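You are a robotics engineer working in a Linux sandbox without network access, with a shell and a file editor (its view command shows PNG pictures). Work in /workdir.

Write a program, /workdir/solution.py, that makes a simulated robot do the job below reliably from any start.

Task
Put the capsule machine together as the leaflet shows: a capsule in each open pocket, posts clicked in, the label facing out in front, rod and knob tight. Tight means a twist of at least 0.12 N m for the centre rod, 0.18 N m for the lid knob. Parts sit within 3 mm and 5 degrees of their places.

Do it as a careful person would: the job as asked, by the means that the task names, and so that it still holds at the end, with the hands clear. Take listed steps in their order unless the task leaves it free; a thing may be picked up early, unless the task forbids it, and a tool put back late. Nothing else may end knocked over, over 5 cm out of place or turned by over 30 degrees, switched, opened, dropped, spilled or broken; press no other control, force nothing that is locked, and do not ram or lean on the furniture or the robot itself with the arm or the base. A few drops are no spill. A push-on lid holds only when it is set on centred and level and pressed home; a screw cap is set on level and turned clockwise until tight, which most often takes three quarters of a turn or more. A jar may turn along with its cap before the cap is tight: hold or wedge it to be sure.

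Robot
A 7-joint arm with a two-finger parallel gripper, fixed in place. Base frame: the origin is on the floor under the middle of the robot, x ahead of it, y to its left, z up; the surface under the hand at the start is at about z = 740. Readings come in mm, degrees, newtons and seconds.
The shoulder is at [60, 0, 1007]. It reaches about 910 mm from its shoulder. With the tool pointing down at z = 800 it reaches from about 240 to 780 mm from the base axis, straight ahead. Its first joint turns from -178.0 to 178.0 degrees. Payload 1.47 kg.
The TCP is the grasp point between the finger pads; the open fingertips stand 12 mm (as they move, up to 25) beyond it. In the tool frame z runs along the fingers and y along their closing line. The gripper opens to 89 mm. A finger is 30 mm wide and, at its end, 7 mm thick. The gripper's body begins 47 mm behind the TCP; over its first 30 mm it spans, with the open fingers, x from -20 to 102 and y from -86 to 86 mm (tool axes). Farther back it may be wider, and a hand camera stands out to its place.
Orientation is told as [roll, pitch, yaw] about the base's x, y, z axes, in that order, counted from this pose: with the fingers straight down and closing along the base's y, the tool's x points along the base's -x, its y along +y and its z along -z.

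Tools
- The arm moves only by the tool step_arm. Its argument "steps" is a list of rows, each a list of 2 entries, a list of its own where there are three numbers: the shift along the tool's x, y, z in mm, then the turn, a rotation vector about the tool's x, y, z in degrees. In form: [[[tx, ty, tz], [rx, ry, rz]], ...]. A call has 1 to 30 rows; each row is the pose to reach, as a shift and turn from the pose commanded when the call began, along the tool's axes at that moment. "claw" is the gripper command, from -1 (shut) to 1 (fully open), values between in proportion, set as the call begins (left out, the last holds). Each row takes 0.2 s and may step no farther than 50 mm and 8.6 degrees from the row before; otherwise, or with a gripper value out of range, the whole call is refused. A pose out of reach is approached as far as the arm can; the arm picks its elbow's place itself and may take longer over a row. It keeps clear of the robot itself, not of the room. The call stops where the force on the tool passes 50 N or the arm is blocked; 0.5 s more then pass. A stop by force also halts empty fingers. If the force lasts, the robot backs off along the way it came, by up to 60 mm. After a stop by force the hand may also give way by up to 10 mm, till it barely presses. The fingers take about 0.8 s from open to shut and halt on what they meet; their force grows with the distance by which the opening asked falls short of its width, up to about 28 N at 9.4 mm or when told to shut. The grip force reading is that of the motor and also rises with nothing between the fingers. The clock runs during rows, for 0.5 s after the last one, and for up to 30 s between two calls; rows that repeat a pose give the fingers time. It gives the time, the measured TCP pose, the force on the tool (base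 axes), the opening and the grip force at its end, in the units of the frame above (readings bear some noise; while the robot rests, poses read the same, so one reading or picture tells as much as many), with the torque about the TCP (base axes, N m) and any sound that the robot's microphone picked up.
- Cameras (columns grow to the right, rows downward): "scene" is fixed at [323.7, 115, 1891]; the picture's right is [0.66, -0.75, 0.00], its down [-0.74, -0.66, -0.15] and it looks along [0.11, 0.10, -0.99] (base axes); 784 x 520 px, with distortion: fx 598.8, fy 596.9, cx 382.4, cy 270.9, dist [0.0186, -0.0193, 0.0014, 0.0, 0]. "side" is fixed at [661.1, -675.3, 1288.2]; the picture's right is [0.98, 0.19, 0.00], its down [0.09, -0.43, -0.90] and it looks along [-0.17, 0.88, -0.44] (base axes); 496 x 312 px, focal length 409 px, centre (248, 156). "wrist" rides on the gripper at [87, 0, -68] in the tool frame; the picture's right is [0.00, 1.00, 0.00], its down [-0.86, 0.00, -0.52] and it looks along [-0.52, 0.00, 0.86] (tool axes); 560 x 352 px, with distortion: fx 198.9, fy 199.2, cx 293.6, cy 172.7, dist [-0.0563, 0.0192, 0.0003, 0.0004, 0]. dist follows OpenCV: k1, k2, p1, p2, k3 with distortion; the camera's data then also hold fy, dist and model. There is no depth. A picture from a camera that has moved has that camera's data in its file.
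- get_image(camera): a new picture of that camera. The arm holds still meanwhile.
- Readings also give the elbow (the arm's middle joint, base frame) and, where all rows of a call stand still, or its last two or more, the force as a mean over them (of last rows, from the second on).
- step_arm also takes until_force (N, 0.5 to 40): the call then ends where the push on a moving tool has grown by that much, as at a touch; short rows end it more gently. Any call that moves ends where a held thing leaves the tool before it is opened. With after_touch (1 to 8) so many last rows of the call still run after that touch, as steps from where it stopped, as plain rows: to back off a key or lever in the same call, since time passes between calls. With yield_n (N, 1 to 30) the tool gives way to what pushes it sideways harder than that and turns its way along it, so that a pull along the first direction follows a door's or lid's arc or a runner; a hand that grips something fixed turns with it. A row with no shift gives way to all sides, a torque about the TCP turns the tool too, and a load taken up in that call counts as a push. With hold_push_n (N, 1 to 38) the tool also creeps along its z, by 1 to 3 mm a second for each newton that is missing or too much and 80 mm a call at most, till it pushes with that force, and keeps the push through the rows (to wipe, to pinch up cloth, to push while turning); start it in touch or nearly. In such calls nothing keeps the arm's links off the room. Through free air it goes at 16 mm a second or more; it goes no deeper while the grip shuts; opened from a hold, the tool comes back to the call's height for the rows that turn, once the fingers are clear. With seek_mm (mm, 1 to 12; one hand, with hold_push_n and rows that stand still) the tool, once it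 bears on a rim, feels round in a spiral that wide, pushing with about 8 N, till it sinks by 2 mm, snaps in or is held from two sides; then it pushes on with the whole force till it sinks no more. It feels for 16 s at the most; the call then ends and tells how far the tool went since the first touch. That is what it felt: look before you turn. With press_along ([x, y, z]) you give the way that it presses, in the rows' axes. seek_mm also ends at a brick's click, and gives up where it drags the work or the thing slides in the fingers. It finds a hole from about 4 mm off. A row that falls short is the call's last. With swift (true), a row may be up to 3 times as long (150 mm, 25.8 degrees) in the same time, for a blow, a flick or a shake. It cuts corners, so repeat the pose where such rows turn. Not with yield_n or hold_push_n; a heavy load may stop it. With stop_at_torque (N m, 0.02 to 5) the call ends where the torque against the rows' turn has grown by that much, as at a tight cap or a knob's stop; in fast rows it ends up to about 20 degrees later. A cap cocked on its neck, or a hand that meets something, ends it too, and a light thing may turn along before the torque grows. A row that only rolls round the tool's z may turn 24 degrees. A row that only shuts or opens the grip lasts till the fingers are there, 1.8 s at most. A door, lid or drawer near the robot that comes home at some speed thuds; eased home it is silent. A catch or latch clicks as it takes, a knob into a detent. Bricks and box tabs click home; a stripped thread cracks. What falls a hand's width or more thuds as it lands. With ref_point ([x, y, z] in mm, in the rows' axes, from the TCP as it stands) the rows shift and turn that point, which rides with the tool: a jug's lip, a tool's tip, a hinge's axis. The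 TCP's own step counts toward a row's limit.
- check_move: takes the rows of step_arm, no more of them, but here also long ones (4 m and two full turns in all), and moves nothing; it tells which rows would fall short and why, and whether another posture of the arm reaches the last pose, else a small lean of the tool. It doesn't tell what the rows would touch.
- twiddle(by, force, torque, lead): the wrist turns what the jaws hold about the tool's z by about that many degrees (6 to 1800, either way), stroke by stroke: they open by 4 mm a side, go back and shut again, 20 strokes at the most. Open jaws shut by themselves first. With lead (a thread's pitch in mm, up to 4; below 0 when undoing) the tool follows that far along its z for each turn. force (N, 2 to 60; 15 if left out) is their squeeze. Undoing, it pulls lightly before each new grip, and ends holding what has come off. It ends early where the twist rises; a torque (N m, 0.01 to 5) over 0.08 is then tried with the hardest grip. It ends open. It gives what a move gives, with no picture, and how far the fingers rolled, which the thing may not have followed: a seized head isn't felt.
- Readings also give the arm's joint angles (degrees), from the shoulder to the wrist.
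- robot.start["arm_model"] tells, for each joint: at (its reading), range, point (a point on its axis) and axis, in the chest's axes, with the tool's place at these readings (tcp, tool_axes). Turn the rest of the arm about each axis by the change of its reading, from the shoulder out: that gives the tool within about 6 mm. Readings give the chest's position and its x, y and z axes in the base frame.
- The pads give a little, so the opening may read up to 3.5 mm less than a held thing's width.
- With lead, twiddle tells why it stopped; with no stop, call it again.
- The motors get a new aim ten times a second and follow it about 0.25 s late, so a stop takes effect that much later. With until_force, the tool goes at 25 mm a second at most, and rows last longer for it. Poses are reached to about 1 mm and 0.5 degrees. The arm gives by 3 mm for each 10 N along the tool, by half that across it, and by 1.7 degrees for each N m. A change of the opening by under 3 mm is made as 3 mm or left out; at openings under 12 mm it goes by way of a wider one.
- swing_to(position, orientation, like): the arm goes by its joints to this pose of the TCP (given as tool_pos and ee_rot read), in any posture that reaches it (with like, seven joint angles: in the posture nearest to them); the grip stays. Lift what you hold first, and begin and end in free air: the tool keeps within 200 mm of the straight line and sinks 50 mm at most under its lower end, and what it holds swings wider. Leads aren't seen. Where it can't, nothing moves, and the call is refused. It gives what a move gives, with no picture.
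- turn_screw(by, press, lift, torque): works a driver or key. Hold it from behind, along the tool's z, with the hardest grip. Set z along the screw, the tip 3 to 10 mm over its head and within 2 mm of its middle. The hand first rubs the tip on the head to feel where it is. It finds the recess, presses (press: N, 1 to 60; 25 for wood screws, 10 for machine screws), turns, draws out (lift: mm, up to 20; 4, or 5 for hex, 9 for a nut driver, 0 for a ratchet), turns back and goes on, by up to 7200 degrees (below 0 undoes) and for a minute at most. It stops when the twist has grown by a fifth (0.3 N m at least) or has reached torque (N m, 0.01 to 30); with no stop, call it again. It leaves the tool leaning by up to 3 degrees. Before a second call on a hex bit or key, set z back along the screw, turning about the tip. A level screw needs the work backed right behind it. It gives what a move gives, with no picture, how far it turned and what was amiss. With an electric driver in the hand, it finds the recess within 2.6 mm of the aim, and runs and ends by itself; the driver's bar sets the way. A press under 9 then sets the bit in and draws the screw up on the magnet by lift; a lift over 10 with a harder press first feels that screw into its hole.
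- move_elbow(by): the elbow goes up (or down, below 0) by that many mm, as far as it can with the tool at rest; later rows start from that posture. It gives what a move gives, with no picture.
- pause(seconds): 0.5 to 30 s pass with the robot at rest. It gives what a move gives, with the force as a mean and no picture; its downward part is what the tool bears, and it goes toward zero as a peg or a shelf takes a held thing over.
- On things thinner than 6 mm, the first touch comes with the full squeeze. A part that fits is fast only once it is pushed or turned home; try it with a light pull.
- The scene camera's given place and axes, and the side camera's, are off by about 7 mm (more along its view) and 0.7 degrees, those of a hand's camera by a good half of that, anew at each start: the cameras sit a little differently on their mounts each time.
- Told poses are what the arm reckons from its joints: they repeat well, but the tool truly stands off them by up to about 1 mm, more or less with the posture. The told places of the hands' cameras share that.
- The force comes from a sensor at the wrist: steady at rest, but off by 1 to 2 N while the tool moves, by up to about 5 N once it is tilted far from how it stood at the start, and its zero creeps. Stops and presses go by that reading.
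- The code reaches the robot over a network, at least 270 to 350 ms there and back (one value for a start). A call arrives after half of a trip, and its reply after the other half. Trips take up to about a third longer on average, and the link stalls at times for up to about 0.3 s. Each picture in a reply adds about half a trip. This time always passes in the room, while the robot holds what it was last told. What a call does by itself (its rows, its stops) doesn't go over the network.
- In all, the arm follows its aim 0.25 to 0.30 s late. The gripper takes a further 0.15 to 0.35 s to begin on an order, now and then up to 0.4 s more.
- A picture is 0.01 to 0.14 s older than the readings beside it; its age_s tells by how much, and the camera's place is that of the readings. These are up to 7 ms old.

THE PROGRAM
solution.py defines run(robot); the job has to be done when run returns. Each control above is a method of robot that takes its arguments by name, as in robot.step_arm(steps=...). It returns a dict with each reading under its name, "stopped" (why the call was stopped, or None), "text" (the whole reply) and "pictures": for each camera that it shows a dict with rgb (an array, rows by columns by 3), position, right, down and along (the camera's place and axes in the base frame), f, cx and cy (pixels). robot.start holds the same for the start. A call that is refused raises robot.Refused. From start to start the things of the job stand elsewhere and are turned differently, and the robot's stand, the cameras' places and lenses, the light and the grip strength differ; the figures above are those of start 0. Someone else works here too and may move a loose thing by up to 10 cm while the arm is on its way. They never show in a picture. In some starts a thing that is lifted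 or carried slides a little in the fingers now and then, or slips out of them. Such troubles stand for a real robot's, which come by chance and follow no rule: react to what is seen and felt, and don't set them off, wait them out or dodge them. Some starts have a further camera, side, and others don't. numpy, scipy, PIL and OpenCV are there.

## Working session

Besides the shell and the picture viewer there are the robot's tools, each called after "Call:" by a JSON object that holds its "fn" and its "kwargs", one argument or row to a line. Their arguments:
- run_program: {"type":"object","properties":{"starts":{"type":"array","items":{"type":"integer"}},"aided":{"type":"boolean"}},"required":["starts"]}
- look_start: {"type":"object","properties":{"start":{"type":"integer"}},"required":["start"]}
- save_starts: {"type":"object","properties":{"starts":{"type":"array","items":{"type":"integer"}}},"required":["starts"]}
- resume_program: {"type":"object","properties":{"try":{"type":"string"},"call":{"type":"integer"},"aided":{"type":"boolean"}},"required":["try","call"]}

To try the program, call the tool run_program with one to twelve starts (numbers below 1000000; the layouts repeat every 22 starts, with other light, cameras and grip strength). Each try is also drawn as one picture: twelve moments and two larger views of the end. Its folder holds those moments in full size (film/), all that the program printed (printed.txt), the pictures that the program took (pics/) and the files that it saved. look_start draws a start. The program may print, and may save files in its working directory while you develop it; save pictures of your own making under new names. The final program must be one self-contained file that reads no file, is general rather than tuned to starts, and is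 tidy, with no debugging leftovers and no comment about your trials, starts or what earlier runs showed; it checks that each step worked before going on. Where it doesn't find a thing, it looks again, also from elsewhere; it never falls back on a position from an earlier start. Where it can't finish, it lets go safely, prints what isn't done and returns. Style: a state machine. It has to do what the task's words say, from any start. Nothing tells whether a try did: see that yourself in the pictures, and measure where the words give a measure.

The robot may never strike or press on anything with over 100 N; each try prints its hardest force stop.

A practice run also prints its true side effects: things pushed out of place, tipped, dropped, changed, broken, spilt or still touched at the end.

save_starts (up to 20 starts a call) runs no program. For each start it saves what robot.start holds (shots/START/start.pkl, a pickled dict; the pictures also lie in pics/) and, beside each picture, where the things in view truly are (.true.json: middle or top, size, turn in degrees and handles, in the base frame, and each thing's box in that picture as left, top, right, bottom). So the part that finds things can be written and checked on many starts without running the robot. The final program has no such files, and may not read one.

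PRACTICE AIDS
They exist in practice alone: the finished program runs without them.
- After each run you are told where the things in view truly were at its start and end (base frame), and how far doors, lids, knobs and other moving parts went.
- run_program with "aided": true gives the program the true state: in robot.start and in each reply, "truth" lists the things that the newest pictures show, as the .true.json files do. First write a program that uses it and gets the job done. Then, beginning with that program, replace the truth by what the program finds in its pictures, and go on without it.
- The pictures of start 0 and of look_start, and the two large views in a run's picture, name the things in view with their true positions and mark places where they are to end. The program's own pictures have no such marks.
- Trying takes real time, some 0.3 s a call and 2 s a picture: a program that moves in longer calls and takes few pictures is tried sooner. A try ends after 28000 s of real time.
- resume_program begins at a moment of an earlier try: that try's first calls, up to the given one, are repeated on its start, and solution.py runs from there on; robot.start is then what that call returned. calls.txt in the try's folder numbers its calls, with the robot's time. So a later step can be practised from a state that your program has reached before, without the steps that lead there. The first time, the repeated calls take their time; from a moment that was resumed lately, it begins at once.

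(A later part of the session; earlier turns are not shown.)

```bash
cd /workdir && sed -n 1,520p solution.py
```

```text
"""Assembles the capsule machine as its leaflet shows.

Parts are found by fitting outline models to pictures of the hand camera, which is first
calibrated on the machine body. A state machine then takes each part through
find, grasp, carry, insert and check. Units are mm, degrees and newtons; poses are 4 x 4 matrices.
"""
import copy
import itertools
import warnings
from functools import cached_property, lru_cache

import cv2
import numpy as np
from scipy.linalg import null_space
from scipy.sparse.csgraph import dijkstra
from scipy.spatial.distance import cdist
from scipy.spatial.transform import Rotation

TABLE = 740.0
UP = np.array([0.0, 0.0, 1.0])


# ---------------------------------------------------------------- poses

def frame(x=0.0, y=0.0, z=0.0, yaw=0.0, pitch=0.0, roll=0.0):
    pose = np.eye(4)
    pose[:3, :3] = Rotation.from_euler("xyz", [roll, pitch, yaw], degrees=True).as_matrix()
    pose[:3, 3] = x, y, z
    return pose


def twist(values):
    """The pose for a shift and a rotation vector."""
    pose = np.eye(4)
    pose[:3, :3] = cv2.Rodrigues(np.radians(np.asarray(values[3:6], float)))[0]
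    pose[:3, 3] = values[:3]
    return pose


def inverse(pose):
    return np.linalg.inv(pose)


def carry(pose, points):
    return np.asarray(points, float) @ pose[:3, :3].T + pose[:3, 3]


def shifted(pose, shift):
    pose = pose.copy()
    pose[:len(shift), 3] += shift
    return pose


def turn_of(pose):
    return Rotation.from_matrix(pose[:3, :3]).as_rotvec(degrees=True)


def angles_of(pose):
    with warnings.catch_warnings():
        warnings.simplefilter("ignore")    # with the hand level, roll and yaw are not unique
        return Rotation.from_matrix(pose[:3, :3]).as_euler("xyz", degrees=True).tolist()


def yaw_of(pose):
    return np.degrees(np.arctan2(pose[1, 0], pose[0, 0]))


def tilt_of(pose):
    return np.degrees(np.arccos(np.clip(pose[2, 2], -1, 1)))


def gap(a, b):
    """Distance and angle between two poses."""
    return np.linalg.norm(a[:3, 3] - b[:3, 3]), np.linalg.norm(turn_of(inverse(a) @ b))


def between(a, b, step, turn):
    """Poses on the straight way from a to b, no farther apart than step and turn."""
    distance, angle = gap(a, b)
    count = max(1, int(np.ceil(max(distance / step, angle / turn))))
    change = inverse(a) @ b
    values = np.r_[change[:3, 3], turn_of(change)]
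    return [a @ twist(values * (i + 1) / count) for i in range(count)]


def unit(vectors):
    return vectors / (np.linalg.norm(vectors, axis=-1, keepdims=True) + 1e-12)


def bearing(vectors):
    return np.degrees(np.arctan2(vectors[..., 1], vectors[..., 0]))


def heading(angle):
    return np.array([np.cos(np.radians(angle)), np.sin(np.radians(angle)), 0.0])


POINT_DOWN = frame(pitch=180)


# ---------------------------------------------------------------- shapes
# An edge sample is a point, a direction, a radius and a side. Where the radius is not zero, the
# sample stands for the outline of a round thing, which lies that far beside the point. Where the
# side is not zero, it counts only from where its upright face is hidden (1) or shows (-1).

def line(a, b, radius=0.0, pitch=2.5):
    a, b = np.array(a, float), np.array(b, float)
    count = max(2, int(np.linalg.norm(b - a) / pitch))
    points = a + np.linspace(0, 1, count + 2)[1:-1, None] * (b - a)
    return np.c_[points, np.tile([*unit(b - a), radius, 0], (count, 1))]


def outline(corners, z, pitch=2.5):
    sides = zip(corners, [*corners[1:], corners[0]])
    return np.vstack([line([*a, z], [*b, z], pitch=pitch) for a, b in sides])


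def uprights(corners, z0, z1, pitch=2.5):
    return np.vstack([line([*c, z0], [*c, z1], pitch=pitch) for c in corners])


def oblong(half_x, half_y, x=0.0, y=0.0):
    return [(x - half_x, y - half_y), (x + half_x, y - half_y),
            (x + half_x, y + half_y), (x - half_x, y + half_y)]


def ring(radius, z, x=0.0, y=0.0):
    """A circle; a radius below zero makes it the edge of a hole."""
    a = np.linspace(0, 2 * np.pi, max(12, int(2.5 * abs(radius))), endpoint=False)
    return np.c_[x + radius * np.cos(a), y + radius * np.sin(a), z + 0 * a,
                 -np.sin(a), np.cos(a), np.zeros((len(a), 3))]


def shaft(radius, z0, z1, x=0.0, y=0.0):
    return np.vstack([line((x, y, z0), (x, y, z1), side * radius) for side in (-1, 1)])


def ball(radius, z):
    return ring(0, z) + [0, 0, 0, 0, 0, 0, radius, 0]


def plate(edges, thickness):
    """The upper and lower edges of a plate, each only where it is the plate's silhouette."""
    return np.vstack([edges + [0, 0, 0, 0, 0, 0, 0, 1], edges + [0, 0, -thickness, 0, 0, 0, 0, -1]])


def turned(profile):
    """Points on a turned surface, their normals scaled by area, and which of them face the same way."""
    side = np.vstack([line((a[0], 0, a[1]), (b[0], 0, b[1]), pitch=1.3) for a, b in zip(profile, profile[1:])])
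    turns = np.array([frame(yaw=yaw)[:3, :3] for yaw in range(0, 360, 8)])
    points, normals = np.vstack(side[:, :3] @ turns), np.vstack(np.cross([0, 1, 0], side[:, 3:6]) @ turns)
    facets = np.unique(np.round(4 * normals) + 0.0, axis=0, return_inverse=True)[1].ravel()
    return points, 0.2 * normals * np.hypot(*points[:, :2].T)[:, None], np.eye(facets.max() + 1)[facets]


def box(half_x, half_y, z0, z1, x=0.0, y=0.0):
    return [x, y, (z0 + z1) / 2, half_x, half_y, (z1 - z0) / 2, 0]


def drum(radius, z0, z1, x=0.0, y=0.0):
    return [x, y, (z0 + z1) / 2, radius, radius, (z1 - z0) / 2, 1]


class Shape:
    """What a thing looks like (edges, points of given colours) and the room that it takes."""

    def __init__(self, solids, edges=(), paints=None, symmetry=1, flanks=(), opaque=None):
        self.solids = np.array(solids, float)
        self.opaque = self.solids[:opaque]    # the others are clear
        self.edges = np.vstack([np.zeros((0, 8)), *edges])
        self.all_edges = np.vstack([self.edges, *flanks])    # with those that matter once it has tipped over
        self.paints = {colour: np.vstack(points)[:, :3] for colour, points in (paints or {}).items()}
        self.symmetry = symmetry    # look-alike turns about z; 0 for a round thing
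        low = (self.solids[:, :3] - self.solids[:, 3:6]).min(0)
        high = (self.solids[:, :3] + self.solids[:, 3:6]).max(0)
        self.middle, self.radius = (low + high) / 2, np.linalg.norm(high - low) / 2
        self.height = high[2]

    def distance(self, points):
        """Signed distance from points in the shape's own frame to its solids."""
        nearest = np.full(points.shape[:-1], np.inf)
        for x, y, z, half_x, half_y, half_z, is_round in self.solids:
            dx, dy = abs(points[..., 0] - x), abs(points[..., 1] - y)
            dz = abs(points[..., 2] - z) - half_z
            dx, dy = (np.hypot(dx, dy) - half_x, -half_y) if is_round else (dx - half_x, dy - half_y)
            outside = np.sqrt(sum(np.maximum(d, 0) ** 2 for d in (dx, dy, dz)))
            within = np.minimum(np.maximum(np.maximum(dx, dy), dz), 0)
            nearest = np.minimum(nearest, outside + within)
        return nearest

    def hides(self, points, eye):
        """Which points the solids hide from an eye, all in the shape's own frame."""
        hidden, rays = np.zeros(len(points), bool), unit(eye - points) + 1e-9
        for solid in self.opaque:
            start, half = points - solid[:3], solid[3:6] - 0.25
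            enter, leave = np.sort([(-half - start) / rays, (half - start) / rays], axis=0)
            if solid[6]:
                speed = (rays[:, :2] ** 2).sum(1)
                closest = -(start * rays)[:, :2].sum(1) / speed
                chord = np.sqrt(np.maximum(closest ** 2 + (half[0] ** 2 - (start[:, :2] ** 2).sum(1)) / speed, 0))
                enter[:, :2], leave[:, :2] = (closest - chord)[:, None], (closest + chord)[:, None]
            hidden |= np.maximum(enter.max(1), 1.5) < leave.min(1)
        return hidden

    def drawn_as(self, *edges):
        other = copy.copy(self)
        other.edges = other.all_edges = np.vstack(edges)
        return other

    @cached_property
    def skin(self):
        """Points on the solids' surfaces, for clearance checks."""
        clouds = []
        for solid in self.solids:
            axes = [np.linspace(-1, 1, min(9, int(half / 4) + 2)) for half in solid[3:6]]
            cube = np.array(list(itertools.product(*axes)))
            cube = cube[abs(cube).max(1) == 1]
            if solid[6]:
                cube[:, :2] = unit(cube[:, :2]) * abs(cube[:, :2]).max(1, keepdims=True)
            clouds.append(solid[:3] + cube * solid[3:6])
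        return np.vstack(clouds)


def merged(pieces):
    """One shape, as seen from above, out of several that are given with their offsets."""
    whole = Shape(np.vstack([shape.opaque + np.r_[offset, np.zeros(4)] for shape, offset in pieces]),
                  [shape.edges + np.r_[offset, np.zeros(5)] for shape, offset in pieces])
    for shape, offset in pieces:
        for colour, points in shape.paints.items():
            shown = (points + offset)[~whole.hides(points + offset, 2000 * UP)]
            if len(shown) > len(whole.paints.get(colour, ())):
                whole.paints[colour] = shown
    return whole


SOCKETS = oblong(71, 71)
POCKETS = [(36, 0), (0, 36), (-36, 0), (0, -36)]
RIM = [(-54, -80), (-54, -61), (-61, -61), (-61, 61), (61, 61), (61, -61), (-6, -61),
       (-6, -80), (80, -80), (80, 80), (-80, 80), (-80, -80)]
MECHANISM_TOP = [(-30, -12.4), (30, -12.4), (30, -8.3), (23.5, -8.3), (23.5, 12.4),
                 (-23.5, 12.4), (-23.5, -8.3), (-30, -8.3)]
BRUSH_PLATE = [(19, -57), (19, 57), (4.4, 57), (-18.8, 20), (-18.8, -20), (4.4, -57)]
ROD_SLOT = frame(-87.4, -58, 8)
POST_SLOTS = [frame(x, y, 10) for x, y in oblong(27.5, 27.5, -85.2, 22.5)]
PANE_SLOTS = [frame(62.5, y, 8) for y in (-57, -19, 19, 57)]
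SLOT_EDGES = [*[outline(oblong(5.7, 5.7, *slot[:2, 3]), 22) for slot in POST_SLOTS],
              *[outline(oblong(67, 2.1, *slot[:2, 3]), 22, 5) for slot in PANE_SLOTS]]
PANE_LEAN = 4.0
LABEL = np.array(list(itertools.product(range(-52, 53, 4), [-1.5], (69, 77, 85))))

BODY = Shape(
    [box(80, 9.5, 0, 100, y=70.5), box(9.5, 80, 0, 100, x=70.5), box(9.5, 80, 0, 100, x=-70.5),
     box(43, 9.5, 0, 100, 37, -70.5), box(13, 9.5, 0, 100, -67, -70.5),
     box(80, 9.5, 0, 50, y=-70.5), drum(8, 0, 94), box(16, 38, 0, 50, 32, -23)],
    [outline(RIM, 100, 4), *[outline(oblong(5.5, 5.5, *s), 100) for s in SOCKETS]],
    {"red": [outline(oblong(70, 70), 100, 12)]}, symmetry=4,
    flanks=[outline(oblong(80, 80), 0, 4), uprights([*oblong(80, 80), *oblong(61, 61)], 0, 100, 4)])
DRAWER = Shape(
    [box(19.2, 38.4, 0, 31), box(15.8, 3, 0, 75)],
    [outline(oblong(15.8, 3), 75, 1.5), plate(outline(oblong(19.2, 38.4), 31), 31),
     uprights(oblong(15.8, 3), 40, 75, 5)],
    {"black": [outline(oblong(14, 32), 25, 8), line((-13, 0, 70), (13, 0, 70))]}, symmetry=2,
    flanks=[uprights(oblong(19.2, 38.4), 0, 31)])
MECHANISM = Shape(
    [box(23.5, 12.4, 8, 58), box(30, 2.05, 0, 58, y=-10.35), box(28, 1.95, 0, 47.5, y=14.35),
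     box(19.7, 5.7, 25, 30, y=-22.3), box(11, 2.1, 15, 38, y=-14.5)],
    [outline(MECHANISM_TOP, 58, 2), outline(oblong(19.7, 5.7, y=-22.3), 30, 3)],
    {"pale": [outline(oblong(20, 9), 55, 5), line((-16, -23, 29), (16, -23, 29), pitch=4)]},
    flanks=[uprights(oblong(30, 2.05, y=-10.35), 0, 58, 3), outline(oblong(30, 2.05, y=-10.35), 0, 3),
            uprights([(-23.5, 12.4), (23.5, 12.4)], 48, 58), uprights([(-28, 16.3), (28, 16.3)], 0, 47),
            line((-28, 16.3, 47.5), (28, 16.3, 47.5)), outline(oblong(28, 1.95, y=14.35), 0, 3),
            outline(oblong(19.7, 5.7, y=-22.3), 25, 3), *[line((x, -8, 8), (x, 12, 8), 0, 1.5) for x in (-23.5, 23.5)]])
DECK = Shape(
    [box(60, 60, 0, 5), box(10, 10, 0, 24), box(8.5, 8.5, 0, 28),
     drum(3, 0, 18, 50, 50), drum(3, 0, 18, 50, -50)],
    [plate(outline(oblong(60, 60), 5, 3), 5), plate(ring(-17.2, 5, 36), 5), ring(4.2, 28)],
    {"pale": [outline(oblong(56, 56), 5, 14), *[ring(8, 5, *p) for p in POCKETS[1:]]]})
WHEEL = Shape(
    [drum(57, 0, 10.2), box(14.5, 14.5, 0, 30)],
    [plate(ring(57, 10.2)[::2], 10.2), *[plate(ring(-16.9, 10.2, *p), 10.2) for p in POCKETS],
     outline(oblong(14.5, 14.5), 30, 4), outline(oblong(10.5, 10.5), 30)],
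    {"blue": [ring(2, 10, *c) for c in oblong(30, 30)]}, symmetry=4)
BRUSH = Shape(
    [*[box(7.3 + 2.32 * k, 57 - 7.4 * k, 16, 19.4, x=11.7 - 2.32 * k) for k in range(6)],
     box(3, 17.7, 16, 38, x=2), drum(6.5, 0, 19, 12, 50), drum(6.5, 0, 19, 12, -50)],
    [plate(outline(BRUSH_PLATE, 19.4), 3.5), outline(oblong(3, 17.7, x=2), 38, 2),
     uprights(oblong(3, 17.7, x=2), 21, 38, 4), shaft(6.5, 0, 15, 12, 50), shaft(6.5, 0, 15, 12, -50)],
    {"yellow": [outline([(16, -53), (16, 53), (6, 53), (-15, 19), (-15, -19), (6, -53)], 19.4, 8),
                line((2, -16, 37), (2, 16, 37), pitch=5)]})
STAND = Shape(
    [box(58.8, 27.4, 0, 8), box(25, 20, 0, 20), box(3, 16, 0, 20, x=50), box(3, 16, 0, 20, x=-50)],
    [outline(oblong(58.8, 27.4), 8, 4)], {"wood": [outline(oblong(55, 24), 8, 10)]}, symmetry=2,
    flanks=[outline(oblong(58.8, 27.4), 0, 4)])
CAPSULE = Shape(
    [drum(15.5, 0, 12), drum(14.5, 0, 22), drum(11.5, 0, 28), drum(6, 0, 32)],
    [ring(15.5, 12), ring(15.5, 0.5), ball(10.7, 20)],
    {"pink": [ring(3, 24), ring(6, 21)]}, symmetry=0, flanks=[shaft(15.5, 0, 12)], opaque=1)
CAPSULE_FOOT = {"orange": ring(10, 0)[:, :3]}    # all that shows of one that stands on its head
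ROD = Shape(
    [drum(3.5, 12.5, 160), drum(11, 58, 77.5)],
    [shaft(3.5, 82, 144), shaft(3.8, 146, 160), ring(11, 77.5), ring(3.5, 160), shaft(3.5, 13, 56),
     shaft(11, 58, 77.5)], symmetry=0, flanks=[ring(11, 58), ring(3.5, 12.5), ring(3.5, 144)])
POST = Shape(
    [box(8.5, 8.5, 12, 112), box(5, 5, 0, 12)],
    [outline(oblong(2.3, 2.3, *c), 112) for c in oblong(5.8, 5.8)], symmetry=4,
    flanks=[uprights([*oblong(9, 9), *oblong(9, 2), *oblong(2, 9)], 14, 106, 8),
            outline(oblong(9, 9), 11, 2), uprights(oblong(5, 5), 0, 12), outline(oblong(4.5, 4.5), 0)])
PANE = Shape(
    [box(66, 1.5, 0, 99)],
    [outline(oblong(66, 1.55), 99, 4), uprights([(-66, 0), (66, 0)], 20, 99, 6)], symmetry=2,
    flanks=[outline(oblong(66, 1.55), 0, 4), uprights([(-66, 0), (66, 0)], 0, 99, 3)], opaque=0)
LID = Shape(
    [box(84.5, 84.5, 0, 12), drum(20, 0, 26)],
    [plate(outline(oblong(84.4, 84.4), 11.8, 5), 11.8), ring(20, 26), ring(5.2, 26)],
    {"red": [outline(oblong(78, 78), 12, 20), outline(oblong(45, 45), 12, 20)]}, symmetry=4)
KNOB = Shape(
    [drum(14, 0, 18.5), drum(11, 0, 22.3)],
    [ring(10.6, 22.3), ring(14, 18.5)], {"pale": [ring(4, 22.3), ring(8, 22.3)]}, symmetry=0,
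    flanks=[ring(14, 0), shaft(14, 0, 18)])
KNOB_SURFACE = turned([(0, 0), (14, 0), (14, 18.5), (10.6, 22.3), (0, 22.3)])
RACK = Shape(
    [box(142.5, 80, 0, 22), drum(10.5, 0, 50, -87.4, -58)],
    [outline(oblong(142.5, 80), 22, 5)], {"wood": [outline(oblong(135, 73), 22, 20)]}, symmetry=2,
    flanks=[*SLOT_EDGES, outline(oblong(142.5, 80), 0, 5), ring(10, 50, -87.4, -58), shaft(10, 22, 50, -87.4, -58)])
LEAFLET = Shape(
    [box(210, 90 - 4.6 * k, 0, 16 * k, y=90 + 4.6 * k) for k in range(1, 17)],
    [line((-210, 0, 5), (210, 0, 5), pitch=8),
     *[line((x, 0, 5), (x, 110, 196), pitch=6) for x in (-210, 210)]],
    {"pale": [line((-200, 3, 11), (200, 3, 11), pitch=20)]})
SURROUNDINGS = Shape([box(200, 700, 0, 700, x=320)], opaque=0)    # past an end of the table, anything may stand
PEDESTAL = Shape([box(150, 170, -60, 0, 18, 37), drum(60, 0, 330, 60), drum(40, 0, 1000, -115, 155)],
                 opaque=0)    # the robot's own plate, column and camera mast
SLOTTED_RACK = RACK.drawn_as(RACK.edges, *SLOT_EDGES)
SQUAT = (CAPSULE, KNOB)    # these look much the same from all sides
SAFE_LEAN = {CAPSULE: 25, KNOB: 25, DECK: 35, WHEEL: 35}    # from which these right themselves
LYING_PITCH = {ROD: 95.3, CAPSULE: 97.0}    # these rest on a collar and on one end
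# Dark marks that tell which way up a part is: points on and beside the mark, the way that it faces,
# and up to which slant it shows.
MARKS = {MECHANISM: (*(line((-13, -12.4, z), (13, -12.4, z)) for z in (50, 55)), (0, -1, 0), 66),
         KNOB: (np.vstack([ring(radius, 0) for radius in (2, 4, 6)]), ring(10, 0), (0, 0, -1), 73)}
ROD_TIP = ROD.drawn_as(shaft(3.8, 149, 160), ring(3.5, 160))


def tip_length(opening):
    """How far the fingertips stand beyond the TCP: they swing forward as they shut."""
    return np.interp(opening, [0, 8, 22, 33, 44, 67, 89], [24.4, 24.8, 25, 24.6, 23.4, 19.3, 12])


def fingers(opening):
    tip, pad = tip_length(opening), opening / 2
    layers = [(pad, pad + 7, tip - 17, tip), (pad, pad + 11.5, tip - 33, tip - 17),
              (pad, pad + 18, tip - 45, tip - 33), (pad * 0.8, pad * 0.8 + 36, -36, tip - 45),
              (pad * 0.6, pad * 0.6 + 54, -47, -36)]
    return [box(15, (outer - inner) / 2, z0, z1, y=side * (outer + inner) / 2)
            for inner, outer, z0, z1 in layers for side in (-1, 1)]


@lru_cache(maxsize=64)
def hand(opening):
    """Fingers, gripper body and camera in the tool's frame."""
    return Shape([*fingers(opening), box(32, 60 + 0.3 * opening, -150, -47), box(38, 30, -125, -47, x=66)])


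# ---------------------------------------------------------------- pictures

TABLE_TINT = np.array([0.83, 1.0, 0.93], np.float32)
DIRECTIONS = 8


class Camera:
    """Holds the correction between a camera's told place and its true one."""

    def __init__(self, mount=None):
        self.mount = mount
        self.correction = np.eye(4)


class Picture:
    def __init__(self, data, camera, opening=None):
        self.camera, self.opening = camera, opening
        self.told = np.eye(4)
        self.told[:3] = np.c_[data["right"], data["down"], data["along"], data["position"]]
        self.focal = np.array([data["f"], data.get("fy", data["f"])], float)
        self.centre = np.array([data["cx"], data["cy"]], float) - 0.5
        self.dist = np.array(data.get("dist", np.zeros(5)), float)
        rgb = cv2.GaussianBlur(np.asarray(data["rgb"], np.float32), (0, 0), 0.6)
        green = (rgb[..., 1] > 1.08 * rgb[..., 0] + 2) & (rgb[..., 1] > 0.97 * rgb[..., 2])
        table = np.median(rgb[green], axis=0) if green.mean() > 0.02 else 120 * TABLE_TINT
        self.rgb = rgb * (TABLE_TINT / table).astype(np.float32)    # the table's green becomes 1

    @property
    def pose(self):
        return self.told @ self.camera.correction

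    @property
    def tool(self):
        return self.told @ inverse(self.camera.mount)

    def pixels(self, points):
        """Where points in the camera's frame show."""
        depth = np.maximum(points[..., 2], 5)
        x, y = np.clip(points[..., 0] / depth, -3, 3), np.clip(points[..., 1] / depth, -3, 3)
        k1, k2, p1, p2, _ = self.dist
        r = x * x + y * y
        grow = 1 + r * (k1 + r * k2)
        return np.stack([x * grow + 2 * p1 * x * y + p2 * (r + 2 * x * x),
                         y * grow + 2 * p2 * x * y + p1 * (r + 2 * y * y)], -1) * self.focal + self.centre

    def project(self, points):
        return self.pixels(carry(inverse(self.pose), points))

    def on_level(self, pixels, z):
        """The points at height z that show at these pixels."""
        flat = (np.reshape(pixels, (-1, 1, 2)) - self.centre) / self.focal
        flat = cv2.undistortPoints(flat, np.eye(3), self.dist)[:, 0]
        rays = np.c_[flat, np.ones(len(flat))] @ self.pose[:3, :3].T
        eye = self.pose[:3, 3]
        return eye + rays * ((z - eye[2]) / np.minimum(rays[:, 2:], -1e-3))

    @cached_property
    def clear(self):
        """1 where the picture is not hidden by the hand."""
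        mask = np.zeros(self.rgb.shape[:2], np.uint8)
        mask[4:-4, 4:-4] = 1
        if self.opening is not None:
            mask[-28:] = 0
            to_camera = inverse(self.camera.mount @ self.camera.correction)
            cube = np.array(list(itertools.product((-1, 1), repeat=3)))
            for solid in np.array(fingers(self.opening)):
                corners = self.pixels(carry(to_camera, solid[:3] + cube * (solid[3:6] + 0.8)))
                cv2.fillConvexPoly(mask, cv2.convexHull(np.round(corners).astype(np.int32)), 0)
        return mask

    @cached_property
    def colours(self):
        hue, sat, value = cv2.split(cv2.cvtColor(cv2.GaussianBlur(self.rgb, (0, 0), 0.7), cv2.COLOR_RGB2HSV))
        green = (hue > 100) & (hue < 190) & (sat > 0.09)
        masks = {
            "green": green & (sat < 0.4) & (value > 0.3),
            "red": ((hue < 14) | (hue > 345)) & (sat > 0.42),
            "pink": (hue > 295) & (hue < 352) & (sat > 0.14) & (sat < 0.62) & (value > 0.6),
            "wood": (hue > 20) & (hue < 50) & (sat > 0.2) & (sat < 0.66),
            "orange": (hue > 8) & (hue < 34) & (sat > 0.55),
            "yellow": (hue > 40) & (hue < 64) & (sat > 0.55),
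            "straw": (hue > 47) & (hue < 80) & (sat > 0.22) & (sat <= 0.55),
            "blue": (hue > 200) & (hue < 245) & (sat > 0.35) & (value > 0.3),
            "black": (value < 0.28) | ((value < 0.7) & (sat < 0.3) & ~green),
            "pale": (sat < 0.14) & (value > 0.65) & ~green,
        }
        return {name: mask.astype(np.uint8) for name, mask in masks.items()}

    @cached_property
    def edge_maps(self):
        """Edge strength from 0 to 1, one map for each direction of the edge's normal."""
        gx, gy = (cv2.Sobel(self.rgb, cv2.CV_32F, *order, scale=1 / 8) for order in ((1, 0), (0, 1)))
        total = np.sqrt((gx * gx + gy * gy).sum(2)) + 1e-6
        maps = []
        for k in range(DIRECTIONS):
            nx, ny, _ = heading(180 * k / DIRECTIONS).astype(np.float32)
            share = np.linalg.norm(gx * nx + gy * ny, axis=2) / total
            maps.append(share ** 8 * total ** 2 / (total ** 2 + 0.06 ** 2))
        return np.array(maps)

    @cached_property
    def sheen(self):
        """Two maps in which bright metal shows: where it is pale, and where it is lighter than all round."""
        light = np.uint8(100 * np.minimum(self.rgb.max(2), 2))
        glints = (light / 100 - cv2.medianBlur(light, 15) / 100) * (1 - (self.colours["red"] | self.colours["wood"]))
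        return np.array([0.45 * self.colours["pale"], glints]) * self.clear

    def lookup(self, image, pixels, *layer):
        height, width = self.clear.shape
        u = np.clip(pixels[..., 0] + 0.5, 0, width - 1).astype(int)
        v = np.clip(pixels[..., 1] + 0.5, 0, height - 1).astype(int)
        return image[(*layer, v, u)]

    def blobs(self, colour, z, smallest, largest):
        """Middles, at height z, of the patches of a colour whose area in mm^2 is within bounds."""
        mask = cv2.morphologyEx(self.colours[colour] & self.clear, cv2.MORPH_OPEN, np.ones((3, 3)))
        count, _, stats, middles = cv2.connectedComponentsWithStats(mask)
        found = []
        for i in range(1, count):
            a, b, c = self.on_level(middles[i] + [[0, 0], [1, 0], [0, 1]], z)
            if smallest < stats[i, cv2.CC_STAT_AREA] * abs(np.cross(b - a, c - a)[2]) < largest:
                found.append(a)
        return found

    def nearest_edges(self, pixels, normals, reach):
        """Offset along each normal to the most likely edge, and that edge's strength."""
        offsets = np.arange(-reach - 1, reach + 1.01, 0.25)
        probes = (pixels[:, None] + offsets[:, None] * normals[:, None]).astype(np.float32)
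        profile = cv2.remap(self.rgb, probes[..., 0], probes[..., 1], cv2.INTER_CUBIC)
        slope = np.linalg.norm(profile[:, 4:] - profile[:, :-4], axis=2)
        before, middle, after = slope[:, :-2], slope[:, 1:-1], slope[:, 2:]
        offsets = offsets[3:-3]
        peaks = middle * ((middle >= before) & (middle > after))
        best = (peaks * np.exp(-(offsets / reach) ** 2)).argmax(1)
        at = np.arange(len(best)), best
        bend = np.minimum(before[at] - 2 * middle[at] + after[at], -1e-9)
        return offsets[best] + np.clip(0.125 * (before[at] - after[at]) / bend, -0.2, 0.2), peaks[at]


# ---------------------------------------------------------------- model fitting

WEAKEST_EDGE = 0.035
TIPPED = 15.0


def distance_to(points, things, limit=100.0):
    """Distance, up to a limit, from each point to the nearest of things, given as (shape, pose)."""
    nearest = np.full(points.shape[:-1], float(limit))
    for shape, pose in things:
        away = points - carry(pose, shape.middle)
        close = np.einsum("...i,...i", away, away) < (shape.radius + np.maximum(nearest, 0)) ** 2
        if close.any():
            nearest[close] = np.minimum(nearest[close], shape.distance(carry(inverse(pose), points[close])))
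    return nearest


def in_sight(points, eye, things):
```

```bash
cd /workdir && sed -n 1560,2020p solution.py
```

```text
def stands_on_table(pose):
    return tilt_of(pose) < 4 and abs(pose[2, 3] - TABLE) < 2.5


class Scene:
    """What is known about the things on the table."""

    def __init__(self):
        self.table = None
        self.body, self.leaflet = Part("machine body", BODY), Part("leaflet", LEAFLET)
        self.rack = Part("rack", RACK)
        self.parts = leaflet_order()
        self.everything = [self.body, self.leaflet, self.rack, Part("brush stand", STAND), *self.parts]
        self.fixtures = [(PEDESTAL, frame(z=TABLE))]

    def things(self, *left_out):
        return self.fixtures + [(p.shape, self.body.pose @ p.seat if p.seated else p.pose)
                                for p in self.everything if p.pose is not None and p not in left_out]

    def place_of(self, part):
        play = part.base.seat @ inverse(part.base.place) if part.base else np.eye(4)
        return self.body.pose @ play @ part.place

    def slots_for(self, part):
        return [self.rack.pose @ p.slot for p in self.parts if p.shape is part.shape and p.slot is not None]

    def in_rack(self, part, pose):
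        """Whether a part stands in a slot; the rod may stand high in its deep one."""
        return tilt_of(pose) < 10 and any(gap(pose, shifted(slot, rise * UP))[0] < 6
                                          for slot in self.slots_for(part) for rise in slot_rises(part.shape))

    def free_slots(self, part):
        taken = [rider.pose for rider in self.riders(self.rack) if rider is not part]
        return [slot for slot in self.slots_for(part) if all(gap(slot, pose)[0] > 6 for pose in taken)]

    def riders(self, thing):
        if thing is self.rack:
            return [p for p in self.parts if not p.seated and p.pose is not None and self.in_rack(p, p.pose)]
        return [p for p in self.parts if p.seated and thing is self.body]

    def put(self, thing, pose):
        """Notes a thing's new pose; what stands in the rack goes along with it."""
        if thing is self.rack and thing.pose is not None:
            pose = min(look_alikes(pose, 2), key=lambda alike: gap(alike, thing.pose)[1])
            for rider in self.riders(thing):
                rider.pose = pose @ inverse(thing.pose) @ rider.pose
        thing.pose = pose

    def take_stock(self, pictures, shapes=tuple(PATCHES), left_out=None):
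        """Finds whatever stands on the table and does not show clearly where it is believed to be."""
        for shape, thing in itertools.product(shapes, self.everything):
            if thing.shape is not shape or thing.seated or thing in (self.body, left_out):
                continue
            others, quality = self.things(thing, left_out, *self.riders(thing)), 0.0
            if thing.pose is not None:
                views = by_view(pictures, thing.pose[:3, 3])
                pose, quality = locate(views, shape, [thing.pose], 6, others=others) if views else (thing.pose, 1.0)
                if quality > SEEN:
                    self.put(thing, pose)
            found = sightings(pictures, shape, self.table, others) if quality < 0.8 else []
            if found and found[0][1] > max(SEEN, quality + 0.15):
                self.put(thing, found[0][0])

    def find_machine(self, pictures):
        """Whether the machine, as far as it is built, shows at or near its pose."""
        riders = self.riders(self.body)
        machine = merged([(BODY, np.zeros(3)), *((p.shape, p.seat[:3, 3]) for p in riders if p.shape is not PANE)])
        before, others = self.body.pose, self.things(self.body, *riders)
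        views = by_view(pictures, before[:3, 3])
        fits = [locate(views, machine, [before], 6, others=others) if views else (before, 1.0)]
        for seed in (seed for view in views for seed in view.blobs("red", TABLE + 80, 3000, 90000)):
            if max(quality for _, quality in fits) < SEEN and np.linalg.norm(seed - before[:3, 3]) < 250:
                fits.append(locate(views, machine, all_turns(machine, seed), 30, keep=6))
        pose, quality = max(fits, key=lambda fit: fit[1])
        if quality > GLIMPSED and gap(pose, before)[0] > 2:
            self.body.pose = pose
        return quality > GLIMPSED

    def is_covered(self):
        return any(part.seated for part in self.parts if part.shape is LID)

    def fill_rack(self, pictures):
        """Tells from the label, if that shows, which way the rack stands and where its contents are."""
        options = list(itertools.product(look_alikes(self.rack.pose, 2), PANE_SLOTS, look_alikes(np.eye(4), 2)))
        shares = [label_share(pictures, rack @ slot @ turn) for rack, slot, turn in options]
        if max(shares) < 0.15:
            return False
        self.rack.pose, slot, turn = options[np.argmax(shares)]
        slots = [slot @ turn, *(other for other in PANE_SLOTS if other is not slot)]
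        for pane, slot in zip((p for p in self.parts if p.shape is PANE), slots):
            pane.slot = slot
        for part in self.parts:
            if part.slot is not None:
                part.pose = self.rack.pose @ part.slot
        return True

    def track(self, thing, pictures, part):
        """Follows small shifts of the body or the rack; tells whether it is still there, as far as that shows."""
        shape, others = BODY if thing is self.body else SLOTTED_RACK, self.things(thing)
        if (self.is_covered() or (part.shape is LID and len(pictures) == 1)
                or edges_shown(pictures, shape, thing.pose, others).sum() < 25):
            return True
        pose, quality = refine(pictures, shape, thing.pose, (2, 2, 0, 0, 0, 1), others, reaches=(5, 3, 2, 1.5, 1.2))
        is_there = quality > SEEN + 0.04 * gap(pose, thing.pose)[0] * (thing is self.rack)
        if is_there:
            self.put(thing, pose)
        return is_there or len(by_view(pictures, thing.pose[:3, 3] + thing.shape.height * UP)) == 0

    def measure(self, pictures, part, guess):
        """Fits a loose part near a pose, with as much freedom as its way of resting leaves it."""
        shape, others = part.shape, self.things(part)
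        if part.slot is not None and tilt_of(guess) < 9:
            level = TABLE + part.slot[2, 3] if self.in_rack(part, guess) and shape is not ROD else guess[2, 3]
            foot = frame(*carry(guess, [0, 0, 7])[:2], level + 7, yaw_of(guess))
            if shape is PANE:
                leaning = [foot @ frame(roll=lean) @ frame(z=-7) for lean in np.arange(-8, 8.1, 0.5)]
                starts, spread = search(pictures[0], shape, leaning, 1, 8), (2, 0.7, 0, 1, 0, 1)
            else:
                starts, spread = [foot @ frame(z=-7)], (3, 3, 0, 1, 1, 2)
                starts += [start for picture in pictures for start in search(picture, shape, starts, 9)]
            pose, quality = max((refine(pictures, shape, start, spread, others, foot, (2, 1.5, 1.2, 1.2))
                                 for start in starts), key=lambda fit: fit[1], default=(guess, 0.0))
            if shape is not PANE:
                pose = frame(*carry(pose, [0, 0, shape.height - 13])[:2], level, yaw_of(pose))
        else:
            level = stands_on_table(guess) and shape is not BRUSH
            start = frame(*guess[:2, 3], TABLE, yaw_of(guess)) if level else guess
            middle = frame(*carry(start, shape.middle))
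            starts = [middle @ frame(yaw=turn) @ inverse(middle) @ start for turn in (0, -5, 5, -10, 10)]
            pose, quality = locate(pictures, shape, starts, 8, ON_TABLE if level else ANY_WAY, others)
        if len(pictures) > 1:
            free, support = refine(pictures, shape, pose, (4, 4, 4, 3, 3, 3), others, reaches=(5, 4, 3, 2, 1.5, 1.2))
            support *= colour_worth(pictures, shape, free, others)
            pose, quality = (free, support) if support > max(quality + 0.15, SURE) else (pose, quality)
        if tilt_of(pose) > TIPPED:
            flat, support = locate(pictures, shape, [flattened(shape, pose, others)], 5, ON_TABLE, others)
            if support > quality - 0.08 and np.linalg.norm(carry(flat - pose, shape.middle)) < 8:
                pose, quality = flat, support
        if shape is KNOB and tilt_of(guess) > TIPPED:
            pose, quality = max((fit_knob(pictures, flattened(shape, start, others), others) for start in starts),
                                key=lambda fit: fit[1])
        if not part.symmetry:
            pose = pose @ frame(yaw=yaw_of(inverse(pose) @ guess))
        return pose, quality

    def sits_in_place(self, pictures, part):
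        """Whether the pictures show a part at its place; if so, notes just how it sits."""
        place, proud = self.place_of(part), HANDLING[part.shape].proud
        spread, others = (2, 2, 0, 0, 0, 3 * bool(part.symmetry)), self.things(part)
        starts = [shifted(place, rise * UP) for rise in np.linspace(proud, 0, int(proud / 2) + 1)]
        starts += search(pictures[0], part.shape, starts, 3)
        pose, quality = max((refine(pictures, part.shape, start, spread, others) for start in starts),
                            key=lambda fit: fit[1] - 0.03 * np.linalg.norm((fit[0] - place)[:2, 3]))
        pose[2, 3] = place[2, 3]
        distance, angle = gap(pose, place)
        quality *= colour_worth(pictures, part.shape, pose, others) > 0.5
        is_near = distance < 3 + bool(proud) and angle < 6
        part.seated = is_near and quality > (SURE if part.shape in (PANE, ROD) else SEEN)
        if part.seated:
            part.seat, part.pose = inverse(self.body.pose) @ pose, pose
        return part.seated

    def likeliest(self, pictures, part, guesses, decoys):
        """The best fit near any of guesses. Edges of other things don't count, nor do poses within them."""
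        shape, others = part.shape, self.things(part)
        rests = {picture: unexplained(picture, others, self.table) for picture in pictures}
        hollows = [(shape, pose) for pose in (self.place_of(part), *self.free_slots(part))]
        best = None, 0.0
        for guess in guesses:
            views = by_view(pictures, carry(guess, shape.middle))[:3]
            if not views:
                continue
            pose, quality = self.measure(views, part, guess)
            if shape is KNOB:
                rims = refine(views, shape, pose, (1, 1, 0, 0, 0, 0), others)[1] if tilt_of(pose) < TIPPED else 0.5
                quality = fit_knob(views, pose, others)[1] + 0.5 * (rims - 0.5)
            else:
                quality = own_support([rests[view] for view in views], shape, pose, quality, others)
            skin = carry(pose, shape.skin)
            gaps = np.minimum(distance_to(skin, others, 30), skin[:, 2] - TABLE)
            gaps[(gaps < 0) & (distance_to(skin, hollows) < 5)] = 0
            quality *= np.interp(gaps.min(), [-6, -2, 8, 20], [0.3, 1, 1, 0.3])
            quality *= 0.7 ** min(sum(np.linalg.norm(carry(pose, shape.middle) - decoy) < 10 for decoy in decoys), 2)
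            best = max(best, (pose, quality), key=lambda fit: fit[1])
        return best

    def seek(self, close, wide, part, near, decoys, random):
        """The likeliest pose of a part that may be anywhere, but most likely near a point, and its quality."""
        pictures = close + wide
        for rider in self.riders(self.rack):
            views = by_view(pictures, carry(rider.pose, rider.shape.middle))[:3]
            pose, quality = self.measure(views, rider, rider.pose) if views and rider is not part else (None, 0.0)
            if quality > SEEN and self.in_rack(rider, pose):
                rider.pose = pose
        shape, others = part.shape, self.things(part)
        guesses = [shifted(self.place_of(part), HANDLING[shape].proud * UP),
                   *(shifted(slot, rise * UP) for slot in self.free_slots(part) for rise in slot_rises(shape))]
        if shape is PANE:
            guesses += [slot @ frame(z=10, roll=lean) for slot in self.free_slots(part) for lean in (-22, 22)]
        if shape is CAPSULE:
            guesses += [frame(*seed, pitch=180) for picture in wide
                        for seed in picture.blobs("orange", TABLE + shape.height, 550, 1300)]
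        if part.pose is not None:
            guesses.append(part.pose)
        if part.slot is None:
            guesses += [pose for pose, _ in sightings(pictures, shape, self.table, others)[:3]]
        pose, quality = self.likeliest(pictures, part, guesses, decoys)
        grid = table_grid(self.table, 10, 15)
        nearby = [(close, grid[np.linalg.norm((grid - near)[:, :2], axis=1) < 150])] if close else []
        for views, seeds in (*nearby, (wide, grid)):
            if quality < 0.75 and len(seeds):
                hunted = self.likeliest(pictures, part, hunt(views, shape, seeds, self.table, others, random), decoys)
                pose, quality = hunted if hunted[1] > quality + 0.05 else (pose, quality)
        return pose, quality

    def way_round(self, pictures, part):
        """Which way round a found part lies, and the quality of the fit."""
        guesses = flips(part.shape, part.pose)
        ground = grounded([carry(part.pose, part.shape.middle)], self.things(part))[0]
        if part.shape in SQUAT:
            attitudes = [frame(), frame(pitch=180), *(frame(yaw=yaw, pitch=90) for yaw in range(0, 360, 30))]
            guesses += [laid_on(part.shape, ground, attitude) for attitude in attitudes]
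        if part.shape in (DRAWER, MECHANISM):
            lying = [laid_on(part.shape, ground, frame(yaw=yaw, pitch=90) @ frame(yaw=side))
                     for yaw in range(0, 360, 10) for side in range(0, 360 // part.symmetry, 90)]
            guesses += [pose for picture in pictures for pose in search(picture, part.shape, lying, 30)]
        pose, quality = self.likeliest(pictures, part, guesses, [])
        if part.shape is PANE and pose is not None:
            worth = (lambda flip: label_match(pictures, flip)) if part.symmetry == 1 else (lambda flip: flip[2, 2])
            pose = max(flips(PANE, pose), key=worth)
        if part.shape in MARKS and pose is not None:
            pose = max(flips(part.shape, pose)[::3], key=lambda flip: mark_match(pictures, part.shape, flip))
        return pose, quality

# ---------------------------------------------------------------- the state machine

PATIENCE = 16    # setbacks with one part before the job is given up
HOVER = 16.0    # height over the first rim at which a carried part is measured
PECKS = [np.zeros(3), *(radius * heading(360 * k / count + 180 * (k % 2))
                        for radius, count in ((0.9, 4), (1.5, 8), (2.4, 12)) for k in range(count))]


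class Job:
    """Each state is a method that returns the next state; a Setback leads to the state recover."""

    def __init__(self, robot):
        self.robot, self.arm, self.scene = robot, Arm(robot), Scene()
        self.random = np.random.default_rng(0)
        self.part = None         # the part that is being fitted
        self.setbacks = 0        # with this part
        self.mishaps = 0         # setbacks since it was last picked up
        self.last_seen = None    # a point near which it should be
        self.decoys = []         # points at which something else looked like it
        self.grip = None
        self.failed_grips = []   # those that did not get hold of it where it lies now
        self.held = None         # its pose in the tool's frame
        self.first_held = None   # the same as the fingers shut
        self.is_felt = False     # its height in the fingers has been felt since
        self.source = None       # the pose from which it was taken
        self.turn = None         # which of its place's look-alike turns it goes to
        self.aside = None        # the pose at which it is put down instead, for a new grip
        self.misfit = False      # it has to come out of its place again

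    def run(self):
        state = self.survey
        while state is not None:
            self.arm.is_wary = self.setbacks > 0
            try:
                state = state()
            except (Setback, self.robot.Refused) as trouble:
                print(f"{self.part.name if self.part else 'survey'}: {trouble}")
                self.setbacks += 1
                state = self.recover if self.setbacks <= PATIENCE + 4 else None
        left = [part.name for part in self.scene.parts if not part.done]
        print("Not done: " + ", ".join(left) if left else "The capsule machine is assembled.")

    # ---- states

    def survey(self):
        """Looks over the table, calibrates the hand camera on the machine body and finds the parts."""
        arm, scene = self.arm, self.scene
        arm.camera.correction = np.eye(4)
        pictures = self.sweep()
        scene.table = table_outline(pictures)
        if scene.table is None:
            raise Setback("the table does not show")
        found = [fit for picture in pictures for fit in sightings([picture], BODY, scene.table, [])]
        body, support = calibrate(pictures, max(found, key=lambda fit: fit[1])[0]) if found else (None, 0.0)
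        if support < SEEN:
            raise Setback("the machine body does not show")
        scene.body.pose = body
        scene.leaflet.pose = find_leaflet(pictures, scene.table, arm.kinematics.shoulder)
        scene.take_stock(pictures, [RACK])
        if scene.rack.pose is None:
            raise Setback("the rack does not show")
        if not scene.fill_rack(pictures):
            loaded = [*scene.things(), (Shape([box(143, 80, 0, 170)]), scene.rack.pose)]
            pictures += [arm.look_at(carry(side, [0, 0, 80]), 300, yaw_of(side) + 90, loaded, pitches=(-20, -10, -30))
                         for side in look_alikes(scene.rack.pose, 2)]
            if not scene.fill_rack(pictures):
                raise Setback("the label does not show")
        pictures += self.look_around(carry(body, [0, 0, 100]), 200, (135, 45, -45, -135))
        body, support = calibrate(pictures, body)
        if support < 0.6:
            raise Setback("the machine body does not show clearly")
        scene.body.pose, scene.table = facing_front(pictures, body), table_outline(pictures[:3])
        scene.take_stock(pictures)
        scene.fixtures += [(SURROUNDINGS, frame(*(a + b) / 2, TABLE, bearing(b - a) - 90))
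                           for a, b in table_sides(scene.table)[:2]]
        return self.next_part

    def next_part(self):
        if self.part is not None:
            self.part.done = True
        self.part = next((part for part in self.scene.parts if not part.done), None)
        if self.part is None:
            return self.finish
        self.setbacks, self.mishaps, self.decoys, self.failed_grips = 0, 0, [], []
        self.misfit, self.arm.sounds = False, ""
        self.last_seen = None if self.part.pose is None else self.part.pose[:3, 3]
        return self.sight_rod if self.part.shape is KNOB else self.approach

    def sight_rod(self):
        """Measures where the tip of the rod is, since the rod may lean a little."""
        scene, rod = self.scene, self.part.base
        place = scene.body.pose @ rod.place
        pictures = self.look_around(carry(place, ROD.height * UP), 160, (110, 0, -110))
        fits = [refine(pictures, ROD_TIP, shifted(place, offset), (2, 2, 2, 0, 0, 0), scene.things(rod))
                for offset in [(0, 0), *oblong(1.5, 1.5)]]
        pose, quality = max(fits, key=lambda fit: fit[1])
        if quality > SEEN:
            rod.seat = inverse(scene.body.pose) @ shifted(place, (pose - place)[:2, 3])
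        return self.approach

    def find(self):
        """Looks for the part all over the table and where it was last seen, then closely at what is found."""
        part, scene = self.part, self.scene
        wide = self.sweep()
        if not scene.find_machine(wide):
            raise Setback("the machine does not show")
        scene.take_stock(wide, left_out=part)
        if self.last_seen is None and part.shape in PATCHES:
            glimpses = sightings(wide, part.shape, scene.table, scene.things(part))
            self.last_seen = glimpses[0][0][:3, 3] if glimpses else None
        close = [] if self.last_seen is None else self.look_closely()
        if self.sits_right(close):
            return self.secure
        part.pose, quality = scene.seek(close, wide, part, self.last_seen, self.decoys, self.random)
        if quality < GLIMPSED:
            part.pose = None
            raise Setback("it does not show anywhere")
        middle = carry(part.pose, part.shape.middle)
        if not close or np.linalg.norm((middle - self.last_seen)[:2]) > 50:
            before, self.last_seen = self.last_seen, middle
            close = self.look_closely()
            self.last_seen = before
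            if self.sits_right(close):
                return self.secure
        part.pose, quality = scene.way_round(close, part)
        if quality < SEEN or (quality < SURE - 0.03 * len(self.decoys) and not scene.in_rack(part, part.pose)):
            part.pose = None
            self.decoys.append(middle)
            raise Setback("what looked like it is something else")
        self.last_seen = middle
        return self.approach

    def approach(self):
        """Measures the part from close by, and plans how to take it."""
        part, arm, scene = self.part, self.arm, self.scene
        if part.pose is None:
            return self.find
        if not self.plan(self.fresh_grips()):
            return self.make_room
        tool = part.pose @ self.grip.tool
        point, yaw = carry(tool, self.grip.pinch[:3, 3]), yaw_of(tool @ frame(yaw=90)) - 90
        yaws = [yaw]
        if part.shape is BRUSH or not stands_on_table(part.pose):
            yaws.insert(0, yaw + np.copysign(75, (arm.kinematics.azimuth(point) - yaw) % 360 - 180))
        pictures = [arm.look_at(point, 170, each, scene.things()) for each in yaws][::-1]
        if scene.in_rack(part, part.pose) and not scene.track(scene.rack, pictures, part) and self.setbacks % 3 < 2:
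            raise Setback("the rack is not where it was")
        pose, quality = scene.measure(pictures, part, part.pose)
        if quality < SEEN + 0.05 - 0.03 * self.setbacks:
            raise Setback("it is not where it was seen")
        distance, angle = gap(part.pose, pose)
        part.pose, self.last_seen = pose, carry(pose, part.shape.middle)
        if (distance > 3 or angle > 4 or tilt_of(pose) > TIPPED) and not self.plan(self.fresh_grips()):
            return self.make_room
        return self.grasp

    def make_room(self):
        """Chooses what to do about a part that cannot be gripped as it lies."""
        pose, is_pane = self.part.pose, self.part.shape is PANE
        if is_pane and abs(pose[2, 1]) > 0.7:
            return self.slide_pane
        if is_pane and pose[2, 2] > 0.7 and self.mishaps < 2 and self.raising(pose).play > 1:
            return self.raise_pane
        return self.slide

    def slide(self):
        """Draws a part that cannot be gripped into the open by its top."""
        part, scene = self.part, self.scene
        middle, skin = carry(part.pose, part.shape.middle), carry(part.pose, part.shape.skin)
        others = scene.things(part)
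        options = [sliding_moves([middle[:2], middle[:2] + 70 * unit((spot - middle)[:2])])
                   for spot in free_spots(scene.table, self.arm.kinematics.shoulder, others, middle, 8)]
        options.sort(key=lambda moves: hindrance(skin, moves, others))
        top = skin[skin[:, 2] > skin[:, 2].max() - 3].mean(0)
        has_moved = not scene.in_rack(part, part.pose) and self.drag(options, top, 0, 4)
        raise Setback("it was slid into the open" if has_moved else "there is no way to grip it")

    def slide_pane(self):
        """Draws a flat pane along till its top edge overhangs the table. If need be, it is first turned in the open."""
        part, scene, kinematics = self.part, self.scene, self.arm.kinematics
        middle, skin, others = carry(part.pose, PANE.middle), carry(part.pose, PANE.skin), scene.things(part)
        if self.raising(part.pose).play > 3 and self.mishaps < 2 and abs(middle[2] - TABLE) < 8:
            return self.raise_pane
        ends = [end for end in ledges(scene.table, kinematics.shoulder)
                if self.mishaps < 2 or np.linalg.norm(end - middle) > 60]
        least, route, turn = np.inf, None, 0
        for (cost, way), angle in itertools.product(roomy_routes(scene.table, kinematics, others, skin, middle, ends),
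                                                    sorted(range(-180, 180, 15), key=abs)):
            cost += 2 * abs(angle) + 150 * bool(angle)
            play = self.raising(frame(*way[-1], angle) @ shifted(part.pose, -middle)).play if cost < least else 0
            cost += 50 * max(14 - play, 0)
            if play > 6 and cost < least:
                least, route, turn = cost, way, angle
        if route is None:
            raise Setback("there is no room at the table's edge")
        if turn:
            spots = free_spots(scene.table, kinematics.shoulder, others, middle)
            route = roomy_routes(scene.table, kinematics, others, skin, middle, spots)[0][1]
        self.mishaps = 0
        if not self.drag([sliding_moves(route, turn)], middle + 2 * UP, WIDE_OPEN, 6):
            return self.slide
        raise Setback("it lies flat and was slid along")

    def raise_pane(self):
        """Tips up a pane that leans, or overhangs the table's edge, and shuts the fingers on it."""
        part, arm, things = self.part, self.arm, self.scene.things()
        raising = self.raising(part.pose)
        part.pose, way = raising.pane, raising.way
        self.mishaps += 1
        if not self.plan([raising.grip]):
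            raise Setback("there is no way to raise it")
        part.pose = raising.pane
        arm.set_jaws(raising.opening)
        arm.travel(way[0], things)
        if not arm.follow([row for a, b in zip(way, way[1:]) for row in between(a, b, 4, 2)], until_force=6):
            raise Setback("the fingers ran into something")
        self.shut_on(self.grip)
        return self.lift

    def grasp(self):
        """Shuts the fingers on the part. On corners of the lid's ten-sided boss, they go on to its flats."""
        part, arm = self.part, self.arm
        self.failed_grips.append(self.grip)
        if part.shape is PANE and self.scene.in_rack(part, part.pose):
            self.straddle_pane()
        else:
            self.reach_round(part.pose, self.grip)
```

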